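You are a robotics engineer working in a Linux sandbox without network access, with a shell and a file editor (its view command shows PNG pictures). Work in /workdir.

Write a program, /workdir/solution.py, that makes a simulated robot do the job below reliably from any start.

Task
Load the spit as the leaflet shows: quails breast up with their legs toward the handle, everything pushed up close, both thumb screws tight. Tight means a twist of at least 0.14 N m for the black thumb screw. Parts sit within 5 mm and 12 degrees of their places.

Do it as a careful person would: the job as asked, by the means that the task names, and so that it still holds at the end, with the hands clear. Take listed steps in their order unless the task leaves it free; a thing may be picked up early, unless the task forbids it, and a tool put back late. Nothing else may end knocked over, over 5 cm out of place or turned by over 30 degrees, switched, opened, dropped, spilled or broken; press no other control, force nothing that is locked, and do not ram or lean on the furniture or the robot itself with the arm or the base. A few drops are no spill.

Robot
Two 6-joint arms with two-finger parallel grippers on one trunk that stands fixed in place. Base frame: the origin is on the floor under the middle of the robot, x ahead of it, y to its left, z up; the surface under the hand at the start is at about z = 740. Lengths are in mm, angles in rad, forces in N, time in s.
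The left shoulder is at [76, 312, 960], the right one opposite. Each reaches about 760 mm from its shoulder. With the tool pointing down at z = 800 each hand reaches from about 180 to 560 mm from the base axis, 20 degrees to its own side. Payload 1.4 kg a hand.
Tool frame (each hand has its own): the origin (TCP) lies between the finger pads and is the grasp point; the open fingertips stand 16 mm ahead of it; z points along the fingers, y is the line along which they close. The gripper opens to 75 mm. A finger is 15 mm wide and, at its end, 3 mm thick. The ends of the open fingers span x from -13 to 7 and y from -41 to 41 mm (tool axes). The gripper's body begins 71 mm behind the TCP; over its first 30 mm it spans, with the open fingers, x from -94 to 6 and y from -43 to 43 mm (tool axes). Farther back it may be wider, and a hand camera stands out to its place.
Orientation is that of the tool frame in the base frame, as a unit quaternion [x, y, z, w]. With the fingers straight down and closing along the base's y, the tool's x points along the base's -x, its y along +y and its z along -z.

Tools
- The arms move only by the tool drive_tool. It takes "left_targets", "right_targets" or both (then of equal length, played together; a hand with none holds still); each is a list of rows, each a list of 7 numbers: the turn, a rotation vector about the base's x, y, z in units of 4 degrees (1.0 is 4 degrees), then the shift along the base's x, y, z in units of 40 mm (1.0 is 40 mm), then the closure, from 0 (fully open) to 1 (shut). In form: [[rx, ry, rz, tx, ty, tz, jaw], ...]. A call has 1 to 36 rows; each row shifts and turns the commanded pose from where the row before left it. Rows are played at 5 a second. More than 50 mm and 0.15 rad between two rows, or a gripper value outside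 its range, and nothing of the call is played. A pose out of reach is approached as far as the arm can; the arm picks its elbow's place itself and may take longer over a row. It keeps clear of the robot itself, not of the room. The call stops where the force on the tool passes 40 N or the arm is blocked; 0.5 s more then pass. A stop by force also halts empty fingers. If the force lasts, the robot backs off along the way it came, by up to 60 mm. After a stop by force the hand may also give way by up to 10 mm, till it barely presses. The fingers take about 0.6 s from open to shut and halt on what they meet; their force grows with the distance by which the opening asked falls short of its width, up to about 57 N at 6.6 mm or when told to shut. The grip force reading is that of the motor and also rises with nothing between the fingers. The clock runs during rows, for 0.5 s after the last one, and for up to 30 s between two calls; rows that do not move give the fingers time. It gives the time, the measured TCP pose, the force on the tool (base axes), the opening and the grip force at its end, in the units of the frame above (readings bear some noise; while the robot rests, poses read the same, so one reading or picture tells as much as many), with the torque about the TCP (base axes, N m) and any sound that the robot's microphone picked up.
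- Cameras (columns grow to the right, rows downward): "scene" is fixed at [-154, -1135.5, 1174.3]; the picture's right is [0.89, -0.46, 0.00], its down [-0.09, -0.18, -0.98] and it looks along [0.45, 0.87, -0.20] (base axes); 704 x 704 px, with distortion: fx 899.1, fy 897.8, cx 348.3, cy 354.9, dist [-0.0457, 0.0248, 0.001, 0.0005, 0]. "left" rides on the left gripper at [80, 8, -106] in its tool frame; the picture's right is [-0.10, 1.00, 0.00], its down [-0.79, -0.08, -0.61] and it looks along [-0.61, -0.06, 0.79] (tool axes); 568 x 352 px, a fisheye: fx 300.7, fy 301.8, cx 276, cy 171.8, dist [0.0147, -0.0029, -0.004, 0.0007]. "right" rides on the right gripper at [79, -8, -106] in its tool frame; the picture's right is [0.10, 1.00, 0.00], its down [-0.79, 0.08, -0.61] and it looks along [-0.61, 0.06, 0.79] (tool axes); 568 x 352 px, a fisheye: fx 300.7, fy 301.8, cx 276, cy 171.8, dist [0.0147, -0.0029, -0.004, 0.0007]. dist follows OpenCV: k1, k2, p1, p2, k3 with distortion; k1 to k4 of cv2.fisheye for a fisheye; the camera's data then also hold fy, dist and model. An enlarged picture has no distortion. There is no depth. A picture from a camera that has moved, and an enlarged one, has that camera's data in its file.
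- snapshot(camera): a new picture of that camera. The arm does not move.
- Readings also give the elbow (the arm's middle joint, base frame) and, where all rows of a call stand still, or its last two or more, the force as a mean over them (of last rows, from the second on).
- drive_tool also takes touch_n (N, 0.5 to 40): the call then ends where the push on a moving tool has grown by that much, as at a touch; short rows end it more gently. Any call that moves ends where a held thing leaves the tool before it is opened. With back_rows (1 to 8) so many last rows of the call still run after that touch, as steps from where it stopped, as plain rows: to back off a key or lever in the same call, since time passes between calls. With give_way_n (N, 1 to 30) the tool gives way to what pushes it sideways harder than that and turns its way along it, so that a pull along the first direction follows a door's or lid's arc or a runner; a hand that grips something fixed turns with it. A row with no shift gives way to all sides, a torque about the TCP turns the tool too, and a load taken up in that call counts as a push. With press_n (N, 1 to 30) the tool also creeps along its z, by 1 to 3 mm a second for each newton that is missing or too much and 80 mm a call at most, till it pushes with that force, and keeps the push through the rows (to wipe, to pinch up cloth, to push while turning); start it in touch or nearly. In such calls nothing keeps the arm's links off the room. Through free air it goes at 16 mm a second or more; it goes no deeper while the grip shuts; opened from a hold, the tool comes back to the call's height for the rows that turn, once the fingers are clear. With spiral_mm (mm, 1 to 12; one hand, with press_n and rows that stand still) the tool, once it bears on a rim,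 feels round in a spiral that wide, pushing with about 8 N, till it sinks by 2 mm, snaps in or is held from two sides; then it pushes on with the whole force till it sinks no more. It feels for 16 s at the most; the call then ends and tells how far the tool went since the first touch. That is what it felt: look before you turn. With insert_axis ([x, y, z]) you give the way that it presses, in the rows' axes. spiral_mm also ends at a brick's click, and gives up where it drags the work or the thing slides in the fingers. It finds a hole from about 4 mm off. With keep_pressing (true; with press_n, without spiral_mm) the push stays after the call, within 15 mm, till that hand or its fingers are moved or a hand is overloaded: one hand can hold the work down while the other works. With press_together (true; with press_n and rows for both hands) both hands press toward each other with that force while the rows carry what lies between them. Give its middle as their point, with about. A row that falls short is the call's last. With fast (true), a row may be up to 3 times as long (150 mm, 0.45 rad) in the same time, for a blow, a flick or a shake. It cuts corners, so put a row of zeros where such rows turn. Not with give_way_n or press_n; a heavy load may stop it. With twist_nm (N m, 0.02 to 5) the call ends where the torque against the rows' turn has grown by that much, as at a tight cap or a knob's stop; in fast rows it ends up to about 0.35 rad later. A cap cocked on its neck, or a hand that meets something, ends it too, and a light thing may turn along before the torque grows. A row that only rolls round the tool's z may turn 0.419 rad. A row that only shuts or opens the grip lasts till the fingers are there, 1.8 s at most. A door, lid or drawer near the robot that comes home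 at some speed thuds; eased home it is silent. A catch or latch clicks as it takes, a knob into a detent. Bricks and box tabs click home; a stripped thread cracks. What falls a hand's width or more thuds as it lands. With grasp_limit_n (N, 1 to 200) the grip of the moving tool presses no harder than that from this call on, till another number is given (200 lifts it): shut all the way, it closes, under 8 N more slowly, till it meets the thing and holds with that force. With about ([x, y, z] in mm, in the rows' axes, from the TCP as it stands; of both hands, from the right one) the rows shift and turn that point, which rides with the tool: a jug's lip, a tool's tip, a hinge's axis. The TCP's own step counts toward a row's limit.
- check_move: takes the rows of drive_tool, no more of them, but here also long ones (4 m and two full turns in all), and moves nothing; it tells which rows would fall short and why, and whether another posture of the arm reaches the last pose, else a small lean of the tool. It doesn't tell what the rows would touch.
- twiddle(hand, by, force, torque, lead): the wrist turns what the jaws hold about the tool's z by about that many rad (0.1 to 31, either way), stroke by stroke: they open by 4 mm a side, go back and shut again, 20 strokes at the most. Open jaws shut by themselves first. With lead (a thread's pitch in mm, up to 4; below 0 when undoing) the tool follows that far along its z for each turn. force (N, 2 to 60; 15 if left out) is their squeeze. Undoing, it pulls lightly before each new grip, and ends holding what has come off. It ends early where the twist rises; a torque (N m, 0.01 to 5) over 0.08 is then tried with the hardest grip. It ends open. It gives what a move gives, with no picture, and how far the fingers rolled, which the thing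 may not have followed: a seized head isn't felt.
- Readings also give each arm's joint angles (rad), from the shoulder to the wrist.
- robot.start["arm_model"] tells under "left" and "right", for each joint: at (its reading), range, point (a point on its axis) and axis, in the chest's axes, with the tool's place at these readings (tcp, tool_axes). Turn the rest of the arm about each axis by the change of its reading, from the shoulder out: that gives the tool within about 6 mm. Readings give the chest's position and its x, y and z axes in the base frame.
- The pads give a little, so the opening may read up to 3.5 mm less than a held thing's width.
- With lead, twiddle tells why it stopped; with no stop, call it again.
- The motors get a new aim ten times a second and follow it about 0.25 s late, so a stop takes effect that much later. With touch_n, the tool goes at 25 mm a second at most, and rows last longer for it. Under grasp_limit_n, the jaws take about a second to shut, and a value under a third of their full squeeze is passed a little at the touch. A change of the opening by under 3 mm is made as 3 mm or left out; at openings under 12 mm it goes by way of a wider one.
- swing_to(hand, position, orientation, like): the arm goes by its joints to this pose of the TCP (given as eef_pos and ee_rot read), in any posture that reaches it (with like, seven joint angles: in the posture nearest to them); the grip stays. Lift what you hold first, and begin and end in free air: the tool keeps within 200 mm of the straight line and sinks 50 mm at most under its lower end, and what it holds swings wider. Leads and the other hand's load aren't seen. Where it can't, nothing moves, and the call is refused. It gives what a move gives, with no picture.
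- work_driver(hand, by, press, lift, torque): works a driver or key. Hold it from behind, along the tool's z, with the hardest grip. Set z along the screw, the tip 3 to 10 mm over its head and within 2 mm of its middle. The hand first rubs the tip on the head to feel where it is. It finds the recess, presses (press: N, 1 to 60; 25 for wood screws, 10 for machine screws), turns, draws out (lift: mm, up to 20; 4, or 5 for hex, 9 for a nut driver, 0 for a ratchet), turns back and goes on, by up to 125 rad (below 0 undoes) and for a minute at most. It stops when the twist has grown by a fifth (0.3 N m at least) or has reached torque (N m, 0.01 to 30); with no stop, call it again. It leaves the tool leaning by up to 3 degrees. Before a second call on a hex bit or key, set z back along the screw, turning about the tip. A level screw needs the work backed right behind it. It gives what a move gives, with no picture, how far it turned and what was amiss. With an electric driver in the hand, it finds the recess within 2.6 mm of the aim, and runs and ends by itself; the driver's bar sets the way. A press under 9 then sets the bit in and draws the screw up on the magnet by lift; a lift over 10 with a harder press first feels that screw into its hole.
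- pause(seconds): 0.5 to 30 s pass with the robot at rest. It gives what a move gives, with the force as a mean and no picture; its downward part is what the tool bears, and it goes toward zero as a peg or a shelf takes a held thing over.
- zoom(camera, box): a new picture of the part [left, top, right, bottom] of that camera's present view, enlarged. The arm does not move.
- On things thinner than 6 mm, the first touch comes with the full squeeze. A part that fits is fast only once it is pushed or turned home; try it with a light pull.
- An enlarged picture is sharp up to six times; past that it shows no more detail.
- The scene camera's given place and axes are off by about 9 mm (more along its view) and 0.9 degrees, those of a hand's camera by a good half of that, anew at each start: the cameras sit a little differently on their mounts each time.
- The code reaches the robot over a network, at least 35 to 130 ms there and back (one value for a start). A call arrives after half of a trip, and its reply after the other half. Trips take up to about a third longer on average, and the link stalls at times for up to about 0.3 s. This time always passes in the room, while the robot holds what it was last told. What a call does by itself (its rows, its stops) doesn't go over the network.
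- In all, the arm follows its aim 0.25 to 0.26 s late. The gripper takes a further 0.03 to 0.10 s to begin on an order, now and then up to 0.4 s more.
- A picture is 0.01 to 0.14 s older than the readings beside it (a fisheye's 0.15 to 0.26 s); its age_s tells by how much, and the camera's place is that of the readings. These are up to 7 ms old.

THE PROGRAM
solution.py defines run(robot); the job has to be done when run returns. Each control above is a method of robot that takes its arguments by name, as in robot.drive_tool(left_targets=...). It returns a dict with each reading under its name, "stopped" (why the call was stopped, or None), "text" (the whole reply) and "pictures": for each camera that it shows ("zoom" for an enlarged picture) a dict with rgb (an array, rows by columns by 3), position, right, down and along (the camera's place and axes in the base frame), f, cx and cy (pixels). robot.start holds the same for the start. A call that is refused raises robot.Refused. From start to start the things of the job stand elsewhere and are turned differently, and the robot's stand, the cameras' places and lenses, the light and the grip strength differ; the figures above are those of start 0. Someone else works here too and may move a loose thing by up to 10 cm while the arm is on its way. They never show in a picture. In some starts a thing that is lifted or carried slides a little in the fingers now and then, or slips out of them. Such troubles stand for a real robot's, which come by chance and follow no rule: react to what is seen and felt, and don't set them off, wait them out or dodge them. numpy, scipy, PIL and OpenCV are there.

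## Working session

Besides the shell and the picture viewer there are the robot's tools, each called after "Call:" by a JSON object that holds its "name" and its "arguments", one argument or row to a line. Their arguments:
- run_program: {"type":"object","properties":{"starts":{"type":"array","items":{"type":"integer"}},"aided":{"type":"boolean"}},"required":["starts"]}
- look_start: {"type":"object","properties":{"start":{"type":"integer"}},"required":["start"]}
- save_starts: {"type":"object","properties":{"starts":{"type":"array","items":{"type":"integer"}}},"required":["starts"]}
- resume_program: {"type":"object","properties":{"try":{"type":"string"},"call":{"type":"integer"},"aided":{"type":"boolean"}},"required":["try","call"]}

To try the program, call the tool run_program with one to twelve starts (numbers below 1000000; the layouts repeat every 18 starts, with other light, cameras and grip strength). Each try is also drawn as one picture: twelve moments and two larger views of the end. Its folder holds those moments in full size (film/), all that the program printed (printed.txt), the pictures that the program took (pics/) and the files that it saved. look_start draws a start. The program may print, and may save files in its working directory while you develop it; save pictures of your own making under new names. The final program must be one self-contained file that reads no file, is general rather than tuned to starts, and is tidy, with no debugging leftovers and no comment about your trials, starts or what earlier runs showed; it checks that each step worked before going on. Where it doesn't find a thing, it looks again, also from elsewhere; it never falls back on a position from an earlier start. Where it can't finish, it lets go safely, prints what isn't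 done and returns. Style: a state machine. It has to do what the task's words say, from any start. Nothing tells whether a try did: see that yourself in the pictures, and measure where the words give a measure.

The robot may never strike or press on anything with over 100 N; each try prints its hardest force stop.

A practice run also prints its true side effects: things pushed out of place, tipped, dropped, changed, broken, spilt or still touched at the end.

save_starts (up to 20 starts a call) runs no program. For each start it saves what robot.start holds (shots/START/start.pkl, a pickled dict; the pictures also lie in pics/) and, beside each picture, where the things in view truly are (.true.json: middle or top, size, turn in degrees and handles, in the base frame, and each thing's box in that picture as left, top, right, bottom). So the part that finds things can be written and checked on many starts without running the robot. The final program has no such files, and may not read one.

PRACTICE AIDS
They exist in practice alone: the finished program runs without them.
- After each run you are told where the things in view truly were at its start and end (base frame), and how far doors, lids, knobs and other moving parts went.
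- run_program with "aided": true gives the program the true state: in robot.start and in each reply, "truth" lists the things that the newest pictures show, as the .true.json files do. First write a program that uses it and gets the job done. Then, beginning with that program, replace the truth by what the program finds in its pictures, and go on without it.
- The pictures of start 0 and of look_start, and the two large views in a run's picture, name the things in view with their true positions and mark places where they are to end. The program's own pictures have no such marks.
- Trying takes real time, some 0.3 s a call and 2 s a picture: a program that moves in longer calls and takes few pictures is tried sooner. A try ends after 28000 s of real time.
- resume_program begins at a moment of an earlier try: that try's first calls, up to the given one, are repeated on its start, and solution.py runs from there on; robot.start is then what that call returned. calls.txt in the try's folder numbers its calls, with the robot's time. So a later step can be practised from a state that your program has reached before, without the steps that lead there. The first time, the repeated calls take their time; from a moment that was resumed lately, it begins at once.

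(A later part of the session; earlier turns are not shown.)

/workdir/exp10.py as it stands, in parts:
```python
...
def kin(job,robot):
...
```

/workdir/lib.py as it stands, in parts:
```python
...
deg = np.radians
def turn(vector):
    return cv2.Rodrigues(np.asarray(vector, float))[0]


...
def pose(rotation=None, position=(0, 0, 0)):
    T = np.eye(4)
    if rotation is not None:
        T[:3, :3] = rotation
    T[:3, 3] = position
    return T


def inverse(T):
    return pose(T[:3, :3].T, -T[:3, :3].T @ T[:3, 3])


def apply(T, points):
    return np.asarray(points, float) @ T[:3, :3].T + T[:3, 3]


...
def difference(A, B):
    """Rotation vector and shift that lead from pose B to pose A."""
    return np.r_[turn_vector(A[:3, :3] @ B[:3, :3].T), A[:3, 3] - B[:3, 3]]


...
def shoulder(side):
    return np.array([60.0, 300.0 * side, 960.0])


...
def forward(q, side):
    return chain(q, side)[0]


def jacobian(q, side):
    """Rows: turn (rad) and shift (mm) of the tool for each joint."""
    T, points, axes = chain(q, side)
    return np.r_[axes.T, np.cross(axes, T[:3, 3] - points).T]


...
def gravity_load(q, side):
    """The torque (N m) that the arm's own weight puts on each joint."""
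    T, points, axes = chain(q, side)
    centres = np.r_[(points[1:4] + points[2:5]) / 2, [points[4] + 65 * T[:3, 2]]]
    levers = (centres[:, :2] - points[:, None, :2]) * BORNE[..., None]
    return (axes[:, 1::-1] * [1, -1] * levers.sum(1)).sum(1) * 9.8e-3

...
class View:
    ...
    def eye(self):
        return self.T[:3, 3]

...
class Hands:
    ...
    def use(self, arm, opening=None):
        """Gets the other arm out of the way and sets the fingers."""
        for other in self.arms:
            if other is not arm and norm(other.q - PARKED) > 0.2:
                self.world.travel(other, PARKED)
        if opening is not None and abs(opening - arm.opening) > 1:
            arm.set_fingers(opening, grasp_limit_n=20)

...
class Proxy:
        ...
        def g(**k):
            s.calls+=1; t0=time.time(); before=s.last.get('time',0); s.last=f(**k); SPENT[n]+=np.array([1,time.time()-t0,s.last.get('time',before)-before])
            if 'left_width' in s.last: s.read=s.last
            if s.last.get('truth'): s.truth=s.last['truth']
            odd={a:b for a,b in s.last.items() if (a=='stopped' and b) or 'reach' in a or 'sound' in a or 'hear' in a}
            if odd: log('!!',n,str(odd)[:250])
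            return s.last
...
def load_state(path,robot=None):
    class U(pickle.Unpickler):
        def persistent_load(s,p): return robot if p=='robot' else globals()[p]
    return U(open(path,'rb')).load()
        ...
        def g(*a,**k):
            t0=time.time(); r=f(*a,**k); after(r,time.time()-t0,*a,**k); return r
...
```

```bash
cd /workdir && f(){ grep -v "identify\|fit_at_spot\|take_stock" runs/045_start$1/log.txt | awk -v a=$2 -v b=$3 '$1>=a && $1<=b' | cut -c1-200; }; f 2 100 260; echo; f 13 100 420
```

```text
 109   rod [597.9 297.9 816.9] x[0.5 -57.3 0.3] z[-0.0 0.3 57.3] 448.276574652604
 110 CHECK clear (232s) call 110 t 161.3
 110 STATE clear bearing
 110 CHECK fetch (0s) call 110 t 161.3
 110 STATE fetch bearing
 117   observe bearing 0.86 [458.2 386.0 756.1] y-29.6 r[-0.6 0.3 0.5] d[0.3 1.6 1.8] TRUE [452, 380, 755] y149 t0
 117   best_mount inf bearing [458.2 386.0 756.1]
 117   transfer left c0.2 [0.0 2.2 6.9] x[0.0 -57.3 1.4] z[-0.0 -1.4 -57.3] to [505.0 45.0 755.0] x[57.3 0.0 0.0] z[0.0 0.0 57.3] 2.2s
 121   take bearing 0.96 [457.5 384.5 755.6] y-30.1 r[0.0 -0.0 -0.5] d[0.1 -1.7 -0.5] TRUE [452, 380, 755] y149 t0
 124   took left bearing 23.9 [0.0 2.2 6.9] x[0.0 -57.3 1.4] z[-0.0 -1.4 -57.3]
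 128   settle miss 8.3 r[0.7 1.3 0.2] d[-4.8 3.4 -5.3] put_down
 131   slide left 9.6/9.0 r[0.2 0.2 0.1] d[-1.3 0.7 0.0] 23.9
 131   let_go bearing [251.0 -96.3 -65.9] x[0.4 57.3 -0.2] z[0.5 0.2 57.3]
 141   observe bearing 0.89 [504.2 47.6 754.2] y0.2 r[0.3 0.1 0.1] d[-0.3 2.3 -0.8] TRUE [494, 43, 755] y180 t0
 141   best_mount 0.5 bearing [504.2 47.6 754.2]
 146   take bearing 0.88 [503.3 48.8 754.2] y0.0 r[0.0 -0.0 -0.2] d[-1.0 1.2 -0.1] TRUE [494, 43, 755] y180 t0
 150   took right bearing 23.7 [0.0 -19.0 17.1] x[0.0 -41.5 -39.5] z[0.0 39.5 -41.5]
 153   check_hold bearing 0.90 [499.2 45.7 761.0] y0.1 r[0.2 0.2 0.4] d[-0.9 -0.4 0.5] TRUE [489, 38, 761] y180 t2
 154 CHECK mount (142s) call 154 t 242.2
 154 STATE mount bearing
 158   check_hold bearing 0.88 [604.7 -167.8 821.1] y-88.6 r[0.1 0.0 0.4] d[-0.1 -0.1 -0.0] TRUE [590, -174, 821] y91 t1
 158   rod_error [0.3 0.0 1.5]
 158   sight [465.7 2.7 0.3] x[57.3 0.9 -0.6] z[0.6 -0.4 57.3] roll 0
 164   slide right 39.3/28.0 r[1.1 -0.7 1.3] d[1.6 0.0 -1.5] 23.7
 165   slide right 23.7/21.0 r[0.3 -0.5 0.5] d[1.8 0.0 -2.1] 23.7
 165 CHECK advance (40s) call 165 t 259.3
 165 STATE advance bearing
 170   slide right 179.5/156.0 r[3.7 -0.9 2.4] d[-1.9 0.0 4.9] 23.7
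 170   let_go bearing [232.1 -1.7 5.2] x[57.1 2.5 -3.7] z[3.7 -0.9 57.2]
 173 CHECK push (21s) call 173 t 270.8
 173 STATE push bearing
 173   best_reach left [18.7 -21.7 14.7] x[0.0 -35.6 -44.9] z[-12.5 43.8 -34.8] from 240 to 3 goal 3 0.1s
 184   slide left 237.5/237.2 r[0.2 1.6 0.4] d[-3.6 -0.1 -11.0] 0.0
 186 CHECK inspect (42s) call 186 t 304.9
 186 STATE inspect bearing
 193   rod_error [1.4 0.0 1.1]
 193   rod_error [0.0 0.0 0.0]
 193   measure_on_rod bearing 0.20 [597.8 303.4 816.8] y-85.3 r[-0.1 0.0 4.2] d[-8.3 -0.1 -0.0] TRUE [590, 148, 819] y88 t0
 193 TROUBLE Missing the bearing is not seen on the rod ['_run_code', '<module>', 'inspect', 'inspect', 'measure_on_rod']
 194 CHECK recover (17s) call 194 t 317.5
 194 STATE recover bearing
 200   rod_error [1.0 0.0 0.8]
 200   rod_error [0.2 0.0 0.0]
 200   measure_on_rod bearing 0.23 [597.8 306.9 816.9] y-88.8 r[0.3 0.3 0.8] d[-11.8 0.0 0.0] TRUE [590, 148, 819] y88 t0
 200 TROUBLE Missing the bearing is not seen on the rod ['_run_module_as_main', '_run_code', '<module>', 'recover', 'measure_on_rod']

 109   rod [603.4 325.9 824.5] x[-1.3 -57.3 -0.5] z[-0.0 -0.5 57.3] 445.93823849696537
 110 CHECK clear (249s) call 110 t 161.1
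 110 STATE clear bearing
 117   observe double fork 0.47 [627.8 123.8 756.4] y55.8 r[0.8 0.1 -3.5] d[-11.0 5.1 6.1] TRUE [625, 145, 751] y59 t0
 117   transfer left c5.7 [-35.5 16.2 -12.4] x[55.0 -11.3 -11.4] z[6.3 -22.3 52.4] to [400.0 150.0 751.0] x[-57.3 -0.0 0.0] z[0.0 -0.0 -57.3] 2.4s
 122   take double fork 0.36 [639.5 124.3 743.8] y52.2 r[0.0 -4.6 -1.1] d[-7.1 -0.4 -2.2] TRUE [625, 145, 751] y59 t0
 122 TROUBLE Missing the double fork is not where it was ['<module>', 'clear', 'transfer', 'lift', 'take']
 123 CHECK recover (95s) call 123 t 220.1
 123 STATE recover bearing
 135   observe double fork 0.35 [643.4 129.3 742.4] y55.8 r[0.6 -1.0 -1.9] d[-0.7 -1.8 -1.7] TRUE [625, 145, 751] y59 t0
 136 CHECK clear (32s) call 136 t 243.4
 136 STATE clear bearing
 136 CHECK fetch (9s) call 136 t 243.4
 136 STATE fetch bearing
 142   observe bearing 0.90 [435.6 315.5 754.1] y-116.2 r[-0.4 -1.3 -0.1] d[0.6 -1.9 -0.2] TRUE [421, 322, 755] y66 t0
 142   best_mount inf bearing [435.6 315.5 754.1]
 142   transfer left c0.3 [-0.0 2.1 7.0] x[-0.0 -57.3 0.8] z[0.2 -0.8 -57.3] to [400.0 150.0 755.0] x[-0.0 -57.3 0.0] z[0.0 0.0 57.3] 2.9s
 146   take bearing 0.95 [437.4 316.1 754.1] y-115.5 r[-0.0 0.1 0.8] d[-1.3 1.5 -0.0] TRUE [421, 322, 755] y66 t0
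 153   took left bearing 23.8 [-0.0 2.1 7.0] x[-0.0 -57.3 0.8] z[0.2 -0.8 -57.3]
 161   slide left 7.3/9.0 r[-0.1 -0.1 -0.1] d[0.8 -1.0 0.0] 23.8
 161   let_go bearing [182.0 -198.6 -68.2] x[57.3 1.2 0.6] z[-0.6 -0.1 57.3]
 171   observe bearing 0.67 [401.5 150.9 756.6] y-90.7 r[-0.2 -0.4 -0.6] d[-1.9 0.8 1.6] TRUE [389, 157, 755] y92 t0
 171   best_mount 0.7 bearing [401.5 150.9 756.6]
 176   take bearing 0.79 [399.6 147.5 756.5] y-91.0 r[0.0 -0.0 -0.3] d[3.4 -1.9 -0.1] TRUE [389, 157, 755] y92 t0
 181   took right bearing 23.5 [0.0 -19.0 17.1] x[0.0 -41.5 -39.5] z[0.0 39.5 -41.5]
 184   check_hold bearing 0.29 [397.5 142.5 759.5] y-90.6 r[0.0 -0.0 0.2] d[0.1 0.3 -1.5] TRUE [385, 151, 758] y91 t3
 184   check_hold bearing 0.83 [398.4 144.4 759.4] y-90.9 r[-22.9 -0.4 0.1] d[-1.8 -5.0 -6.1] TRUE [385, 151, 758] y91 t3
 185 CHECK mount (133s) call 185 t 330.8
 185 STATE mount bearing
 189   check_hold bearing 0.90 [593.7 -139.4 821.1] y-91.3 r[0.0 0.3 0.1] d[-0.1 -0.2 -1.2] TRUE [589, -127, 819] y90 t5
 189   rod_error [0.6 -0.0 2.2]
 189   sight [465.4 0.2 -1.5] x[57.3 -0.0 -0.9] z[0.9 -0.2 57.3] roll 0
 200   slide right 30.5/28.0 r[0.2 0.1 0.2] d[0.2 -0.4 -1.4] 23.5
 202   slide right 20.2/21.0 r[-0.1 0.0 -0.1] d[0.9 -0.0 -1.5] 23.5
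 202 CHECK advance (58s) call 202 t 354.6
 202 STATE advance bearing
 207   slide right 145.1/140.0 r[1.0 -0.8 0.4] d[0.7 1.7 -2.0] 23.5
 207   let_go bearing [267.4 0.9 -1.7] x[57.3 0.5 -1.0] z[1.0 -0.8 57.3]
 210 CHECK push (21s) call 210 t 366.5
 210 STATE push bearing
 210   best_reach left [18.7 -21.7 14.7] x[0.0 -35.6 -44.9] z[-12.5 43.8 -34.8] from 275 to 3 goal 3 0.1s
 226   slide left 268.2/272.2 r[-0.4 1.1 -0.4] d[-2.7 -0.8 -9.5] 0.0
 228 CHECK inspect (69s) call 228 t 409.4
 228 STATE inspect bearing
 235   rod_error [0.2 -0.0 0.2]
 235   rod_error [4.5 -0.1 0.1]
 235   measure_on_rod bearing 0.62 [603.3 316.6 824.3] y-93.3 r[-0.2 -0.2 -2.0] d[2.3 0.1 -0.1] TRUE [590, 328, 819] y88 t0
 235   on rod bearing [9.3 0.1 -0.1] x[57.3 -2.0 0.2] z[-0.2 0.2 57.3] roll -0 TRUE [590, 328, 819] y88 t0
 236 CHECK clear (16s) call 236 t 422.4
 236 STATE clear end fork
 236 CHECK fetch (9s) call 236 t 422.4
 236 STATE fetch end fork
 242   observe end fork 0.86 [459.1 503.4 751.4] y-175.9 r[0.6 -0.9 -0.4] d[-2.8 0.2 0.2] TRUE [417, 509, 756] y-174 t0
 242   best_mount inf end fork [459.1 503.4 751.4]
 242   transfer left c0.8 [-0.1 -1.8 18.0] x[0.1 57.3 -0.7] z[0.4 -0.7 -57.3] to [400.0 150.0 751.0] x[57.3 0.0 0.0] z[0.0 0.0 57.3] 1.4s
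 246   take end fork 0.77 [453.8 503.0 751.4] y-175.7 r[0.0 0.1 0.2] d[5.4 0.0 -0.0] TRUE [417, 509, 756] y-174 t0
 251   took left end fork 21.8 [-0.1 -1.8 18.0] x[0.1 57.3 -0.7] z[0.4 -0.7 -57.3]
 259   slide left 6.7/9.0 r[-0.3 -0.5 -0.0] d[2.7 -1.0 0.0] 21.8
 259   let_go end fork [182.1 -196.5 -71.6] x[-1.3 57.3 0.5] z[-0.8 -0.5 57.3]
 269   observe end fork 0.78 [404.7 148.5 751.3] y-0.6 r[-0.5 0.2 -0.6] d[1.5 -0.1 0.3] TRUE [409, 155, 756] y2 t0
 269   best_mount 0.4 end fork [404.7 148.5 751.3]
 274   take end fork 0.86 [403.2 148.8 751.1] y-0.0 r[0.5 0.0 0.6] d[-1.5 0.3 -0.2] TRUE [409, 155, 756] y2 t0
 280   settle miss 2.4 r[-0.3 0.8 0.2] d[-1.7 -0.9 -0.2] take
 281   took right end fork 21.5 [0.0 -13.9 19.3] x[0.0 -49.1 -29.5] z[0.0 29.5 -49.1]
 284   check_hold end fork 0.63 [395.2 139.2 751.7] y0.4 r[0.3 -0.3 0.3] d[0.3 -0.1 -0.5] TRUE [399, 144, 756] y2 t3
 285 CHECK mount (139s) call 285 t 512.4
 285 STATE mount end fork
 289   check_hold end fork 0.54 [591.0 -140.3 821.1] y-91.6 r[0.0 0.1 -0.2] d[0.2 -0.1 0.1] TRUE [585, -141, 827] y-90 t1
 289   check_hold end fork 0.63 [590.7 -137.1 821.9] y-91.5 r[-22.5 0.3 0.3] d[-3.1 -5.9 -2.0] TRUE [585, -141, 827] y-90 t1
 289   rod_error [0.0 -0.0 0.0]
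 289   sight [463.1 -2.2 1.5] x[57.3 -0.2 0.1] z[-0.1 0.2 57.3] roll -0
 295   slide right 28.5/28.0 r[0.2 -0.4 0.2] d[2.8 -0.0 -1.5] 21.5
 297   slide right 19.1/20.0 r[-0.1 -0.4 0.1] d[2.6 -0.1 -0.8] 21.5
 297 CHECK advance (51s) call 297 t 531.8
 297 STATE advance end fork
 298   slide right 50.9/52.0 r[0.1 -0.1 0.5] d[1.0 -0.0 -0.9] 21.5
 298   let_go end fork [363.8 1.0 -0.9] x[57.3 0.5 -0.1] z[0.1 -0.1 57.3]
 301 CHECK push (13s) call 301 t 537.7
 301 STATE push end fork
 301   best_reach right [17.7 -21.7 14.7] x[0.0 -35.6 -44.9] z[-12.5 43.8 -34.8] from 372 to 176 goal 26 0.0s
 309   slide right 200.7/196.0 r[1.1 -0.5 0.7] d[-0.9 -0.0 6.0] 0.0
 311   best_reach left [17.7 -16.5 18.0] x[-0.0 -45.3 -35.1] z[-12.5 34.3 -44.2] from 179 to 26 goal 26 0.1s
 318   settle miss 4.1 r[0.5 0.5 0.1] d[-1.7 0.6 3.5] push_home
 322   slide left 154.3/153.3 r[-0.2 0.8 0.2] d[0.5 0.1 -9.2] 0.0
 324 CHECK inspect (71s) call 324 t 589.1
 324 STATE inspect end fork
 331   rod_error [-2.3 0.1 -1.9]
 331   rod_error [4.7 -0.1 0.1]
 331   measure_on_rod end fork 0.21 [602.9 309.1 824.4] y-88.9 r[-0.6 -0.1 2.4] d[-8.3 -0.1 0.1] TRUE [570, 466, 756] y5 t0
 331 TROUBLE Missing the end fork is not seen on the rod ['_run_module_as_main', '_run_code', '<module>', 'inspect', 'measure_on_rod']
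 332 CHECK recover (17s) call 332 t 601.7
 332 STATE recover end fork
 338   rod_error [0.4 -0.0 0.3]
 338   rod_error [4.5 -0.1 0.1]
 338   measure_on_rod end fork 0.13 [603.3 320.6 824.5] y-97.6 r[0.3 0.1 -6.3] d[-19.8 0.0 0.0] TRUE [570, 466, 756] y5 t0
 338 TROUBLE Missing the end fork is not seen on the rod ['_run_module_as_main', '_run_code', '<module>', 'recover', 'measure_on_rod']
 372 CHECK search (109s) call 372 t 666.6
 372 STATE search end fork
```

```bash
cd /workdir && cat > t18.py <<'EOF'
from dev import *
import matplotlib; matplotlib.use('Agg')
EOF
python3 -c "import matplotlib" 2>&1; cat > t18.py <<'EOF'
from dev import *
np.set_printoptions(precision=1,suppress=True,linewidth=220,formatter=None)
def lagdata(run,s):
    R=[l.split() for l in open(f'runs/{run}_start{s}/lag.txt')]
    A=np.array([[float(x) for x in r[:47]] for r in R]); who=np.array([r[47]+'/'+r[48] for r in R])
    d=dict(call=A[:,0],side=A[:,1],load=A[:,2],held=A[:,3],n=A[:,4],who=who)
    for i,k in enumerate('before motors aim way goal q strain'.split()): d[k]=A[:,5+6*i:11+6*i]
    d['g']=np.array([gravity_load(q,sd) for q,sd in zip(d['motors'],d['side'])]); return d
if __name__=='__main__':
  for j in range(6):
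    print('joint',j,'  coef mrad: 1, way, g, way|g|')
    for s in (5,14,4,17,11,13):
        d=lagdata('045',s)
        for side in(1,-1):
            step=(d['motors']-d['before'])[:,j]; w=d['way'][:,j]; g=d['g'][:,j]
            k=(d['side']==side)&(d['load']==0)&(step*w>0.01)
            if k.sum()<20: continue
            y=(d['aim']-d['motors'])[k,j]*1e3; X=np.c_[np.ones(len(w)),w,g,w*np.abs(g)][k]
            c=np.linalg.lstsq(X,y,rcond=None)[0]; r=y-X@c
            c0=np.linalg.lstsq(X[:,:2],y,rcond=None)[0]
            print('  ',s,'LR'[side<0],k.sum(),np.round(c,1),'rms %.1f'%r.std(),'plain',np.round(c0,1),'%.1f'%(y-X[:,:2]@c0).std(),'g %.1f..%.1f'%(g[k].min(),g[k].max()))
EOF
python3 t18.py
```

```text
Traceback (most recent call last):
  File "<string>", line 1, in <module>
    import matplotlib
ModuleNotFoundError: No module named 'matplotlib'
joint 0   coef mrad: 1, way, g, way|g|
   5 L 79 [-1.7  6.5  0.   0. ] rms 2.1 plain [-1.7  6.5] 2.1 g 0.0..0.0
   5 R 128 [-1.9  6.7  0.   0. ] rms 6.5 plain [-1.9  6.7] 6.5 g 0.0..0.0
   14 L 108 [1.2 8.4 0.  0. ] rms 2.8 plain [1.2 8.4] 2.8 g 0.0..0.0
   4 L 101 [1.  6.3 0.  0. ] rms 2.8 plain [1.  6.3] 2.8 g 0.0..0.0
   4 R 69 [1.  7.4 0.  0. ] rms 7.3 plain [1.  7.4] 7.3 g 0.0..0.0
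   17 L 64 [-2.4  6.   0.   0. ] rms 3.2 plain [-2.4  6. ] 3.2 g 0.0..0.0
   17 R 92 [-3.1  6.   0.   0. ] rms 3.3 plain [-3.1  6. ] 3.3 g 0.0..0.0
   11 L 72 [0.6 6.7 0.  0. ] rms 2.6 plain [0.6 6.7] 2.6 g 0.0..0.0
   11 R 48 [-2.6  7.1  0.   0. ] rms 2.9 plain [-2.6  7.1] 2.9 g 0.0..0.0
   13 L 79 [-2.5  6.9  0.   0. ] rms 3.1 plain [-2.5  6.9] 3.1 g 0.0..0.0
   13 R 61 [0.6 7.6 0.  0. ] rms 2.7 plain [0.6 7.6] 2.7 g 0.0..0.0
joint 1   coef mrad: 1, way, g, way|g|
   5 L 81 [ 2.9  6.7 -1.9  2.5] rms 4.9 plain [-12.3  27.4] 9.6 g 2.6..13.0
   5 R 149 [-0.7 10.  -0.9  2.3] rms 13.1 plain [-6.2 29.3] 14.8 g 2.6..13.3
   14 L 119 [-4.1  8.9 -0.9  2.3] rms 7.7 plain [-9.9 29. ] 10.0 g 2.6..13.1
   4 L 124 [-1.  15.2 -0.9  1.6] rms 6.7 plain [-7.4 28.1] 7.8 g 3.9..12.0
   4 R 83 [44.9 30.9 -6.6  0.2] rms 17.4 plain [-16.9  28.8] 22.3 g 3.8..12.2
   17 L 68 [ 9.  10.2 -1.5  2.1] rms 4.8 plain [-1.6 27.1] 9.0 g 3.7..12.1
   17 R 116 [ 4.4  4.2 -0.7  2.9] rms 4.9 plain [-0.4 32.4] 9.5 g 3.7..13.0
   11 L 96 [ 6.4 18.3 -1.4  1.2] rms 6.2 plain [-5.6 28.3] 7.5 g 3.8..12.7
   11 R 60 [ 1.7  6.8 -0.8  2.7] rms 4.9 plain [-3.3 29.3] 8.3 g 3.9..12.1
   13 L 87 [ 1.4  9.  -0.8  2.2] rms 4.3 plain [-4.  27.8] 7.3 g 3.7..11.6
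   13 R 65 [-0.7  7.9 -0.3  2.2] rms 6.7 plain [-0.7 27.7] 9.6 g 3.8..12.8
joint 2   coef mrad: 1, way, g, way|g|
   5 L 80 [-6.1  4.   1.6  2.5] rms 10.6 plain [ 1.3 16.1] 10.8 g 3.2..6.0
   5 R 161 [ 2.6 21.6 -1.7 -0.2] rms 24.7 plain [-5.3 20.7] 24.7 g 3.2..5.9
   14 L 119 [-0.8 16.6 -1.1  0.2] rms 11.4 plain [-6.1 17.4] 11.4 g 3.9..5.9
   4 L 130 [-2.4  3.2  0.8  3.8] rms 9.2 plain [ 1.2 20.5] 9.5 g 3.1..5.3
   4 R 82 [-69.1  20.3  18.7  -1.4] rms 41.7 plain [17.1 13.5] 42.6 g 2.8..5.2
   17 L 70 [-6.7 10.9  1.6  1. ] rms 8.4 plain [ 0.7 15.6] 8.4 g 3.1..5.5
   17 R 125 [-17.6   5.8   1.    3. ] rms 8.9 plain [-12.8  20.5] 9.0 g 3.5..5.7
   11 L 102 [-7.3 18.4  1.2 -0.9] rms 10.1 plain [-1.1 14.1] 10.1 g 0.9..5.4
   11 R 66 [-9.6  7.1  0.1  2.6] rms 9.1 plain [-9. 19.] 9.2 g 3.5..5.4
   13 L 93 [-13.7   3.2   4.2   2.8] rms 7.6 plain [ 5.6 16.1] 8.0 g 2.7..5.2
   13 R 71 [-66.3  59.9  12.4  -8.3] rms 11.4 plain [-5.5 19. ] 11.7 g 4.1..5.7
joint 3   coef mrad: 1, way, g, way|g|
   5 L 86 [ -4.   20.1 -18.5   3.5] rms 7.9 plain [-15.2  23.9] 11.3 g -0.5..1.4
   5 R 146 [  4.6  24.3 -12.2  -0.7] rms 17.2 plain [-2.2 25.8] 18.0 g -0.3..1.3
   14 L 124 [  3.5  18.2 -18.3   4.8] rms 9.7 plain [-8.1 22.6] 12.5 g -0.3..1.3
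   4 L 146 [-3.4 16.8  4.1  9.8] rms 8.7 plain [-2.  20.4] 9.6 g -0.6..1.3
   4 R 87 [-11.4  12.8   1.8  21.7] rms 23.3 plain [-11.4  19.6] 23.8 g -0.3..0.8
   17 L 72 [-5.4 20.6  1.6  5.1] rms 5.5 plain [-4.9 22.5] 5.8 g -0.4..1.3
   17 R 133 [ 4.4 17.1 -0.5  5.9] rms 7.2 plain [ 3.5 20.2] 7.4 g -0.3..1.3
   11 L 106 [-1.  18.3  8.1  9.1] rms 10.2 plain [ 2.  21.8] 10.8 g -0.2..1.1
   11 R 73 [ 3.7 24.3 -6.  -7.7] rms 5.5 plain [ 2.  21.9] 6.1 g -0.4..0.8
   13 L 91 [-6.8 23.4 -1.9  2.9] rms 7.6 plain [-7.4 24.4] 7.7 g -0.2..1.3
   13 R 69 [ 2.1 22.4 -7.5 -1.7] rms 7.9 plain [-0.2 22.3] 8.2 g -0.1..1.1
joint 4   coef mrad: 1, way, g, way|g|
   5 L 70 [  0.3  15.1 -31.8  -3. ] rms 4.9 plain [ 0.5 16.7] 7.1 g -0.4..0.3
   5 R 107 [ -1.5  14.9 -17.6   6. ] rms 5.5 plain [-1.5 17.4] 6.4 g -0.5..0.4
   14 L 93 [  1.1  16.8 -29.9  -3.5] rms 5.7 plain [ 1.1 18.9] 7.3 g -0.4..0.4
   4 L 97 [-0.3 16.1 -9.8 12.6] rms 3.8 plain [ 0.3 18.4] 4.3 g -0.3..0.5
   4 R 64 [ -2.4  10.4 -20.4  21.8] rms 10.4 plain [-4.5 15.7] 11.5 g -0.3..0.5
   17 L 66 [-0.9 14.   2.6 13.1] rms 2.4 plain [-0.9 15.4] 2.6 g -0.5..0.4
   17 R 92 [-2.1 18.3  0.3 10.5] rms 3.9 plain [-1.9 19.4] 4.0 g -0.5..0.4
   11 L 61 [ 0.9 17.4  2.9 12.5] rms 3.3 plain [ 1.  18.5] 3.4 g -0.3..0.2
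   11 R 47 [ -1.7  15.5 -11.8  10.3] rms 6.0 plain [-1.9 17.1] 6.4 g -0.5..0.3
   13 L 75 [ -0.5  20.3 -12.7  -6.6] rms 2.8 plain [-0.4 21. ] 3.0 g -0.3..0.5
   13 R 57 [  1.   16.9 -10.7  10.3] rms 4.9 plain [ 1.6 19.4] 5.4 g -0.4..0.3
joint 5   coef mrad: 1, way, g, way|g|
   5 L 81 [-0.8 14.9  0.   0. ] rms 5.0 plain [-0.8 14.9] 5.0 g 0.0..0.0
   5 R 121 [-1.7 16.   0.   0. ] rms 10.1 plain [-1.7 16. ] 10.1 g 0.0..0.0
   14 L 108 [ 1.  13.5  0.   0. ] rms 3.8 plain [ 1.  13.5] 3.8 g 0.0..0.0
   4 L 123 [-0.  16.6  0.   0. ] rms 3.7 plain [-0.  16.6] 3.7 g 0.0..0.0
   4 R 74 [-1.8 16.6  0.   0. ] rms 5.8 plain [-1.8 16.6] 5.8 g 0.0..0.0
   17 L 63 [ 0. 18.  0.  0.] rms 3.5 plain [ 0. 18.] 3.5 g 0.0..0.0
   17 R 96 [-2.8 15.1  0.   0. ] rms 4.2 plain [-2.8 15.1] 4.2 g 0.0..0.0
   11 L 77 [-0.  16.1  0.   0. ] rms 3.4 plain [-0.  16.1] 3.4 g 0.0..0.0
   11 R 58 [-1.3 13.6  0.   0. ] rms 3.6 plain [-1.3 13.6] 3.6 g 0.0..0.0
   13 L 78 [-2.4 14.8  0.   0. ] rms 3.7 plain [-2.4 14.8] 3.7 g 0.0..0.0
   13 R 60 [ 1.7 14.7  0.   0. ] rms 3.9 plain [ 1.7 14.7] 3.9 g 0.0..0.0
```

```bash
cd /workdir && cat > t19.py <<'EOF'
from t18 import *
s,a,b=map(int,sys.argv[1:4]); d=lagdata(os.environ.get('R','045'),s)
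for i in np.flatnonzero((d['call']>=a)&(d['call']<=b)):
    sd=d['side'][i]; e=difference(forward(d['q'][i],sd),forward(d['goal'][i],sd))
    f=lambda v:' '.join('%4.0f'%x for x in v*1e3)
    print('%4d %s n%2d %-18s step'%(d['call'][i],'LR'[int(sd<0)],d['n'][i],d['who'][i][:18]),f(d['motors'][i]-d['before'][i]),'| lead',f(d['aim'][i]-d['motors'][i]-d['strain'][i]),'| err',f(d['q'][i]-d['goal'][i]),'| g1 %.1f q2 %.2f'%(d['g'][i,1],d['q'][i,2]),e[3:])
EOF
python3 t19.py 2 160 186; echo; python3 t19.py 13 300 324
```

```text
 160 R n 1 settle/g           step    9    0    0  -21    7   12 | lead    9  -48  -22  -42   23   12 | err    2    0    0    1   -1    5 | g1 10.1 q2 1.59 [-0.4  1.1 -0.1]
 161 R n 5 slide/g            step   15   26  -22   21   23    7 | lead   14   17  -28    2   13   17 | err   -6   12    5   -2    9   -6 | g1 10.2 q2 1.57 [-1.5 -5.6 -7.5]
 162 R n 5 slide/g            step    2   -3   -9   16   -7    5 | lead   21  -51  -28   -9  -15   19 | err  -13    6    5    8   -1   -8 | g1 10.2 q2 1.56 [-2.1 -8.2 -5.9]
 163 R n 2 slide/g            step   12   -9    9  -32  -19    7 | lead   -2  -48   12  -23   -3   12 | err   10    3    4  -16  -13    7 | g1 10.2 q2 1.57 [-0.2  8.  -0.9]
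 164 R n 2 slide/g            step   37   28  -41   14   21   21 | lead   -4   20  -18   25   37   10 | err   13   10   -2  -25  -17    2 | g1 10.4 q2 1.53 [ 1.5 11.2 -1.6]
 165 R n 2 slide/g            step   30   24  -45   35   38   27 | lead    7   23  -24   22   26   15 | err    2    6    4  -22   -6   -4 | g1 10.5 q2 1.49 [ 1.7  2.7 -2.2]
 166 R n 6 slide/g            step  125  124 -246  162   93   99 | lead   12   36  -29    6   16   22 | err   -4   -7    9   -6    4  -11 | g1 11.3 q2 1.24 [ 0.6 -3.2  1.4]
 167 R n 6 slide/g            step  114  196 -377  208   61  101 | lead    4   31  -24   12   19   12 | err    4   -1    4  -12    0   -1 | g1 12.3 q2 0.86 [0.1 3.3 0.8]
 168 R n 6 slide/g            step   24   75 -159  107   24   21 | lead    9   46  -42    4   11   16 | err    0  -16   23   -3    7   -5 | g1 12.6 q2 0.70 [-1.3 -2.7  2.3]
 169 R n 1 slide/g            step    0    8  -23   19   -3    0 | lead    9   38  -19  -16  -24   16 | err    0   -8   -0   16    7   -5 | g1 12.6 q2 0.68 [-1.2 -2.5  3.7]
 170 R n 1 slide/g            step   19    7   -1  -65  -54   12 | lead  -10   31  -19    9   30    4 | err   19   -1   -1  -48  -47    7 | g1 12.7 q2 0.68 [-2.  23.5  4.8]
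 173 R n 7 glide/withdraw     step   24 -134  203  -29   18   22 | lead    8  -45   21  -25   13   11 | err   -1   27   -5   12    1    0 | g1 12.2 q2 0.88 [ -2.8  -3.4 -15.5]
 174 R n24 travel/use         step -1649 -1173  967  741 -403 -1042 | lead  -12  -22   17   23  -22  -15 | err    3  -20    1   -5    5    5 | g1 3.8 q2 1.85 [ 0.1 -0.2  4.1]
 176 L n22 travel/go          step 1602  979 -535 -1000  667 1019 | lead   -8   29  -29  -16   -2   -2 | err   -1   -5    5    1  -15  -10 | g1 11.1 q2 1.31 [-1.3 -0.3 -0.3]
 177 L n 6 glide/push_home    step  -34   67  -67  -28  -11  -24 | lead  -10   37  -31  -16  -10   -9 | err    1   -8    3   -1   -4   -0 | g1 11.4 q2 1.24 [-0.1 -1.5  3.5]
 178 L n 1 settle/g           step   -2   13  -12    0    6    0 | lead   -8   32  -19  -19   14   -9 | err   -2    5  -12    4   -3    0 | g1 11.5 q2 1.23 [ 2.  -0.6  0.5]
 179 L n 1 settle/g           step    0    2   -4   10    1   -2 | lead   -8   30  -15   14   13   -7 | err    0    2   -4   -0    1   -2 | g1 11.5 q2 1.22 [ 0.8 -0.3  0.4]
 180 L n 6 slide/g            step -115 -127  302 -214  -80  -99 | lead  -12  -41   15  -24   -7  -17 | err    3   28   -5    7    0   10 | g1 10.6 q2 1.53 [ -3.7  -0.2 -14. ]
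 181 L n 6 slide/g            step -140 -103  208 -166  -87 -121 | lead   -9  -36    6  -18  -16  -11 | err    0   23    4    1    9    4 | g1 9.8 q2 1.73 [ -4.3   2.9 -12.7]
 182 L n 6 slide/g            step -157  -60  119 -112 -112 -118 | lead   -9  -38   16  -24  -22  -12 | err    3   25   -7    7   15    6 | g1 9.3 q2 1.85 [ -2.6   1.1 -10.6]
 183 L n 6 slide/g            step  -30   -8   14   -7  -26  -16 | lead   -9  -37   18  -33  -19  -18 | err    3   24   -8   16   12   11 | g1 9.3 q2 1.87 [ -3.5   0.3 -11. ]
 184 L n 6 slide/g            step  -28   -7   14  -14  -26  -23 | lead   -8  -35   16  -31  -13  -13 | err    2   22   -6   14    6    6 | g1 9.2 q2 1.88 [ -3.8   0.2 -11. ]
 185 L n 2 glide/withdraw     step   21    0    8    0   10   16 | lead   11  -24    7   23   18   11 | err   -5   11    3  -11   -7   -1 | g1 9.2 q2 1.89 [-0.3  1.3 -5. ]
 186 L n 6 glide/withdraw     step   19  -79   72   16   16   16 | lead   13  -34    9   29   16    9 | err   -2   10   -2   -6    1    1 | g1 8.7 q2 1.96 [ 0.6  0.8 -3.1]

 301 R n 7 glide/withdraw     step   14  -96  110    7    7    7 | lead    9  -42   16   26   21   15 | err   -3   28   -7   -4   -2   -6 | g1 12.0 q2 0.79 [  0.2  -1.4 -12.8]
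 303 R n14 travel/go          step  -46 -415  997 -1033  -64 -155 | lead   -8  -38   18  -25  -20  -14 | err    2   -1   -4   10    8    5 | g1 9.6 q2 1.79 [-0.3 -0.   0.5]
 304 R n 6 glide/push_home    step  -10   89  -70  -19  -18  -12 | lead   -8   27  -28  -16  -15  -12 | err    0   -7   20   -9   -4   -2 | g1 10.1 q2 1.72 [-4.  -1.1 -2.1]
 305 R n 1 settle/g           step   -5    1  -11   -5   -2   -2 | lead   -8   26  -17  -25  -13  -10 | err    0    1  -11    9   -2   -2 | g1 10.1 q2 1.70 [1.5 1.2 2. ]
 306 R n 1 settle/g           step    0    0    0    8    0    0 | lead   -8   26  -17   26  -13  -10 | err    0   -0    0   -3    0    0 | g1 10.1 q2 1.70 [0.5 0.2 0.5]
 307 R n 6 slide/g            step  127  116 -219  131  102   80 | lead   13   27  -23   23   21   17 | err   -7   -1    8    3   -2   -5 | g1 11.0 q2 1.49 [-0.7 -4.8 -2.9]
 308 R n 6 slide/g            step  108  143 -297  152   80   68 | lead    6   32  -25   34   19   17 | err    0   -9   11  -11   -0   -5 | g1 12.0 q2 1.19 [0.2 0.  2.9]
 309 R n 6 slide/g            step   87  240 -489  257   52   65 | lead    3   39  -33   45   30   11 | err    3  -16   18  -22  -12    1 | g1 13.1 q2 0.70 [-0.7  4.7  6.1]
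 310 R n 2 glide/withdraw     step  -10  -57  119  -55   -5   -4 | lead   -8  -42   10  -21  -13  -10 | err    2    7    5   -0    3    3 | g1 12.8 q2 0.82 [-2.2 -0.4 -6.3]
 311 R n 6 glide/withdraw     step   19 -117  162  -47   18   11 | lead    8  -48   23  -25   15   14 | err   -3    6  -17    4    3   -3 | g1 12.4 q2 0.98 [ 3.5 -0.3  2.4]
 312 R n26 travel/use         step -1724 -1180  878 1063 -379 -1019 | lead   -6  -14   12   21  -15   -6 | err    1  -31    9    2    5   -1 | g1 3.8 q2 1.86 [-2.6  2.5  4.5]
 314 L n20 travel/go          step 1373  918 -583 -773  459  857 | lead   -6   29  -14  -36  -14  -13 | err  -12   -8   10    6   -7   -3 | g1 10.8 q2 1.27 [-1.4  6.6  0. ]
 315 L n 6 glide/push_home    step  -19   77  -73  -11   -4  -25 | lead   -8   31   -1  -63  -20   -9 | err   -4   -2  -13   27    3   -5 | g1 11.2 q2 1.20 [-0.9  3.3  3.4]
 316 L n 1 settle/g           step    7   -2    1    0   -1    6 | lead   10   41   -2  -62  -19   20 | err   -4   -9    1   14   -1   -4 | g1 11.2 q2 1.20 [-1.5  3.1  3.2]
 317 L n 1 settle/g           step    2    2   -1    0    5    0 | lead   11   50   -1  -63  -24   24 | err   -2   -8   -1   15    3   -4 | g1 11.2 q2 1.20 [-1.6  2.2  3.4]
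 318 L n 1 settle/g           step    2    0    0    0    2    1 | lead    9   54   -1  -62  -34   27 | err    2   -8    0   13    7   -2 | g1 11.2 q2 1.20 [-1.9  0.9  3.5]
 319 L n 6 slide/g            step -140  -77  193 -169  -88 -120 | lead   -8  -40   31  -45  -27  -14 | err    3   25  -14   -0   -7    8 | g1 10.7 q2 1.39 [ 0.8 -3.2 -8.8]
 320 L n 6 slide/g            step -141  -56  103  -89  -78 -120 | lead   -4  -38   28  -44  -27  -14 | err   -1   23  -12   -2   -7    8 | g1 10.3 q2 1.50 [ 1.3 -1.2 -7.9]
 321 L n 5 slide/g            step  -23   -4   11  -16   -7  -21 | lead   -4  -39   27  -37  -33  -13 | err   -1   24  -11   -7   -1    6 | g1 10.3 q2 1.51 [ 2.  0. -8.]
 322 L n 2 slide/g            step  -14   -1    3    5  -11  -13 | lead   -2  -40   28   13  -29   -9 | err   -4   25  -12    1   -5    3 | g1 10.3 q2 1.51 [ 0.4  1.  -9.2]
 323 L n 2 glide/withdraw     step   28   -2    4    9   18   28 | lead    1  -24   17   15   16   13 | err    6    8   -0   -1    6   11 | g1 10.3 q2 1.51 [-0.8 -2.5 -3.9]
 324 L n 6 glide/withdraw     step    9  -68   43   31    2   13 | lead    6  -36   30   13   22   13 | err   -7   13  -13    2   -7   -1 | g1 9.9 q2 1.56 [ 2.5  2.  -2.4]
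```

```bash
cd /workdir && f(){ grep -v "identify\|fit_at_spot\|take_stock" runs/045_start$1/log.txt | awk -v a=$2 -v b=$3 '$1>=a && $1<=b' | cut -c1-200; }; f 5 109 2000 | grep -v " kin " ; grep -c "kin left" runs/045_start5/log.txt;  grep -c "kin right" runs/045_start5/log.txt; echo; f 14 109 2000 | grep -v " kin "; grep " kin " runs/045_start14/log.txt | tail -3; grep "kin left" runs/045_start5/log.txt | tail -3
```

```text
 118   rod [557.0 246.0 818.9] x[-0.1 -57.3 0.6] z[0.0 0.6 57.3] 444.2514608703793
 119 CHECK clear (332s) call 119 t 184.6
 126   observe bearing 0.83 [380.5 436.2 754.7] y179.0 r[-0.0 -0.6 0.1] d[0.6 -0.3 -0.3] TRUE [366, 430, 755] y179 t0
 130   take bearing 0.94 [381.5 434.6 754.6] y179.5 r[0.0 0.1 0.5] d[-1.0 1.6 -0.1] TRUE [366, 430, 755] y179 t0
 136   took left bearing 23.7 [0.0 2.0 7.0] x[-0.1 -57.3 -0.2] z[-0.3 0.2 -57.3]
 139   check_hold bearing 0.83 [376.1 433.0 772.5] y179.4 r[-0.4 -0.2 -0.2] d[-0.8 -0.1 -1.1] TRUE [361, 429, 773] y179 t0
 335 !! drive_tool {'stopped': 'stopped in row 14 (left hand): the held thing left the tool; the commanded pose is now the measured one', 'heard': 'thud'}
 336 TROUBLE Dropped the bearing has slipped out of the left hand ['_run_module_as_main', '_run_code', '<module>', 'kin', 'travel', 'followed', 'follow']
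 345   observe handle 0.81 [510.0 -351.7 757.0] y171.1 r[0.6 -0.8 0.1] d[2.2 0.2 5.0] TRUE [491, -357, 753] y171 t0
 349   take handle 0.71 [503.4 -355.6 757.0] y170.5 r[0.1 -0.1 -0.6] d[5.9 4.9 0.0] TRUE [491, -357, 753] y171 t0
 352   settle miss 7.8 r[-0.4 -1.4 -0.1] d[7.3 -1.3 3.8] take
 356   settle miss 4.6 r[0.3 -0.3 -0.0] d[3.0 -0.5 3.4] take
 357   took right handle 25.8 [-2.0 -0.0 12.0] x[57.3 -0.1 -0.2] z[-0.2 0.1 -57.3]
 360   check_hold handle 0.74 [508.4 -356.6 782.7] y170.3 r[-0.5 -0.7 -0.2] d[-0.7 -0.6 0.5] TRUE [497, -359, 778] y170 t1
 379 !! drive_tool {'right hand out of reach, approached as far as the arm can': 'row 2 (row 2: the arm is stretched; short by 10.0 mm and 0.017 rad)'}
 667 TROUBLE Trouble a straight move leaves the reach of the right arm ['_run_module_as_main', '_run_code', '<module>', 'kin', 'glide', 'straight_path']
 738 SPENT 2520 85.225411354 {'pause': array([226.0, 394.3, 1354.5]), 'snapshot': array([206.0, 284.9, 0.0]), 'drive_tool': array([287.0, 1522.4, 129809.7]), 'zoom': array([17.0, 26.9, 0.0]), 'swing_t
39
74

 118   rod [606.6 219.8 820.9] x[-1.6 -57.3 -0.3] z[-0.0 -0.3 57.3] 444.02555773215795
 119 CHECK clear (314s) call 119 t 172.0
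 126   observe bearing 0.87 [503.7 123.7 756.2] y-169.4 r[0.6 -1.4 -1.9] d[2.6 1.1 2.4] TRUE [490, 141, 755] y12 t0
 130   take bearing 0.92 [497.7 123.0 756.5] y-168.9 r[0.0 0.2 0.5] d[6.0 -0.4 0.3] TRUE [490, 141, 755] y12 t0
 137   settle miss 3.9 r[0.1 0.2 0.1] d[-1.2 -0.1 -3.7] take
 138   took left bearing 23.7 [-0.0 2.1 7.0] x[-0.1 -57.3 0.7] z[0.2 -0.7 -57.3]
 141   check_hold bearing 0.86 [494.5 125.2 769.7] y-169.4 r[-0.0 -0.4 -0.5] d[-0.5 -0.2 -0.2] TRUE [486, 142, 768] y12 t1
 439   observe handle 0.76 [693.6 -401.2 754.4] y55.5 r[-0.0 -0.3 0.3] d[-0.5 1.3 2.0] TRUE [696, -381, 753] y57 t0
 443   take handle 0.81 [695.0 -396.7 754.7] y55.7 r[0.2 -0.0 0.2] d[4.5 1.3 0.3] TRUE [696, -381, 753] y57 t0
 449   took right handle 21.8 [-26.4 6.1 13.4] x[55.0 6.8 14.7] z[16.2 -22.8 -50.0]
 452   check_hold handle 0.27 [693.3 -397.4 759.1] y55.3 r[-0.5 0.2 -0.1] d[-0.3 0.3 -0.3] TRUE [696, -381, 754] y58 t11
 452   check_hold handle 0.46 [691.1 -394.7 764.7] y60.7 r[-0.5 -30.4 14.8] d[-0.8 7.8 14.2] TRUE [696, -381, 754] y58 t11
 454 !! drive_tool {'stopped': 'stopped in row 9 (right hand): the held thing left the tool; the commanded pose is now the measured one', 'heard': 'thud, thud'}
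 455 TROUBLE Dropped the handle has slipped out of the right hand ['_run_module_as_main', '_run_code', '<module>', 'kin', 'travel', 'followed', 'follow']
 458 SPENT 1811 94.538472769 {'pause': array([142.0, 259.0, 1168.8]), 'snapshot': array([123.0, 180.3, 0.0]), 'drive_tool': array([175.0, 1035.3, 44500.5]), 'zoom': array([17.0, 25.3, 0.0]), 'swing_to
 422 kin left [-8.2 8.0 18.0 -6.1 13.5 8.1] [502.5 675.0 837.6] TRUE [481, 686, 829] y153 t83
 426 kin left [-8.8 6.6 16.0 3.3 20.9 -1.2] [297.1 742.8 868.8] TRUE [257, 750, 855] y153 t66
 432 kin left [-6.2 11.4 8.9 -1.6 10.7 3.3] [682.0 635.4 897.3] TRUE [667, 649, 884] y107 t100
 324 kin left [-5.1 7.4 9.7 12.3 15.0 -3.9] [461.0 541.0 934.2] TRUE [437, 534, 919] y-83 t42
 330 kin left [2.4 7.9 8.9 10.2 13.1 -11.3] [583.1 161.1 949.2] TRUE [568, 164, 934] y-168 t54
 334 kin left [-4.3 11.1 9.8 -0.9 21.3 13.4] [688.3 649.5 899.9] TRUE [693, 648, 889] y5 t85
```

```bash
cd /workdir && cat > t20.py <<'EOF'
from dev import *
from scipy.optimize import least_squares
np.set_printoptions(precision=2,suppress=True,linewidth=220,formatter=None)
sets={}
for s in(5,14):
    R=load_state(f'runs/045_start{s}/kin.pkl')
    for sd in(1,-1):
        r=[x for x in R if x['side']==sd]
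        if len(r)>20: sets[s,sd]=r
def jac(q,sd): return jacobian(q,sd)
def model(p,r,mode):
    sd=r['side']; q0=r['motors']; off=deg(p[:6]); q=q0+off+r['play']*p[15]
    q=q+deg(np.r_[0,p[12],p[13],p[14],p[14],0])*gravity_load(q,sd)
    c=p[6:9]; T=forward(q,sd)
    if mode=='shift': return apply(T,p[9:12])+c
    if mode=='rot': return apply(pose(turn(deg(p[16:19]))@T[:3,:3],shoulder(sd)+turn(deg(p[16:19]))@(T[:3,3]-shoulder(sd))),p[9:12])+c
    if mode=='dls':
        J=jac(q0,sd)*np.r_[[p[17]]*3,1,1,1][:,None]; dq=J.T@np.linalg.solve(J@J.T+p[16]**2*np.eye(6),np.r_[0,0,0,c]); return apply(forward(q+dq,sd),p[9:12])
def fitm(rs,mode,extra=(0,0,0),model=model):
    P=np.array([r['true']['centre'] for r in rs],float); g=inverse(rs[0]['grasp'])[:3,3]
    p0=np.r_[np.degrees(rs[0]['cal'][:6]),0,0,0,g,.07,.045,.5,1,extra]
    sp=np.r_[[3]*6,30,30,30,3,3,3,.05,.05,.2,.3,[1e3]*len(extra)]
    f=lambda p:np.r_[(np.array([model(p,r,mode) for r in rs])-P).ravel(),(p-p0)/sp*.5]
    o=least_squares(f,p0,loss='soft_l1'); res=o.fun[:P.size].reshape(-1,3)
    return o.x,res,p0
if __name__=='__main__':
  for key,rs in sets.items():
    P=np.array([r['true']['centre'] for r in rs],float); mine=np.array([r['P'][:3,3] for r in rs]); e=mine-P
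    print(key,len(rs),'mine-true mean',e.mean(0),'std',e.std(0))
    for mode,ex in(('shift',()),('rot',(0,0,0)),('dls',(30,200))):
        x,res,p0=fitm(rs,mode,ex); print('  ',mode,'rms',res.std(0),'off',x[:6],'c',x[6:9],'dg',x[9:12]-p0[9:12],x[12:])
    print('   cal',p0[:6])
EOF
python3 t20.py
```

```text
(5, 1) 58 mine-true mean [14.8   2.88  9.39] std [6.1  7.46 5.38]
   shift rms [2.23 3.79 4.43] off [-0.61 -3.83  2.29 -5.15 -0.12 -1.32] c [-10.66  -1.49  -4.25] dg [10.4  -0.71  5.19] [ 0.2   0.09 -0.12  0.73]
   rot rms [2.23 3.78 4.37] off [-0.09 -3.07  2.36 -5.23  0.28 -1.36] c [-11.08  -1.63  -4.81] dg [10.37 -0.67  5.15] [ 0.2   0.07 -0.03  0.63 -0.02 -0.97  0.41]
   dls rms [2.15 3.77 4.52] off [-0.62 -3.8   2.17 -4.82 -0.18 -1.4 ] c [-11.3   -1.42  -4.69] dg [10.31 -0.63  4.95] [  0.2    0.07  -0.23   0.75  30.12 245.05]
   cal [-0.08  0.09  0.27 -4.9   1.73 -2.04]
(5, -1) 112 mine-true mean [16.24  4.67  2.79] std [4.11 1.8  1.93]
   shift rms [3.57 2.11 1.3 ] off [ 0.03 -1.99  1.81 -6.34 -0.86 -0.54] c [-18.49  -1.84   1.86] dg [-0.71 -0.38 -0.14] [ 0.16 -0.1   0.11  0.93]
   rot rms [3.61 2.1  1.21] off [ 0.11 -1.54  1.75 -6.32 -0.9  -0.51] c [-18.91  -1.71   1.59] dg [-0.71 -0.36 -0.19] [ 0.16 -0.11  0.08  0.91 -0.13 -0.35 -0.11]
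   dls rms [2.29 2.8  1.89] off [ 0.01 -2.41  1.18 -5.73 -0.79 -0.41] c [-20.82  -1.52  -0.54] dg [-0.52 -0.23 -0.39] [   0.2    -0.06   -0.08    1.04   49.93 1160.89]
   cal [ 0.12 -0.25  0.13 -5.8  -1.02 -0.22]
(14, 1) 87 mine-true mean [ 20.62 -14.62   5.93] std [10.97  5.46  3.97]
   shift rms [3.72 2.74 3.98] off [ 0.96 -3.77  3.98 -8.01  2.57 -0.25] c [-13.87   1.96   6.5 ] dg [ 5.63 -0.53  6.87] [ 0.22 -0.05  0.5   0.4 ]
   rot rms [3.71 2.75 3.72] off [ 2.44 -3.5   4.17 -7.79  3.06 -0.31] c [-14.05   1.98   5.39] dg [ 5.48 -0.46  6.54] [ 0.24 -0.12  0.5   0.33 -0.23 -0.51  1.37]
   dls rms [2.56 2.85 4.12] off [ 1.   -4.62  2.61 -6.62  2.3   0.04] c [-18.84   2.63  -2.39] dg [ 5.33 -0.88  4.29] [   0.29    0.02   -0.01    0.66   67.78 1405.73]
   cal [ 2.45 -0.12  0.25 -6.44  2.28 -0.81]
```

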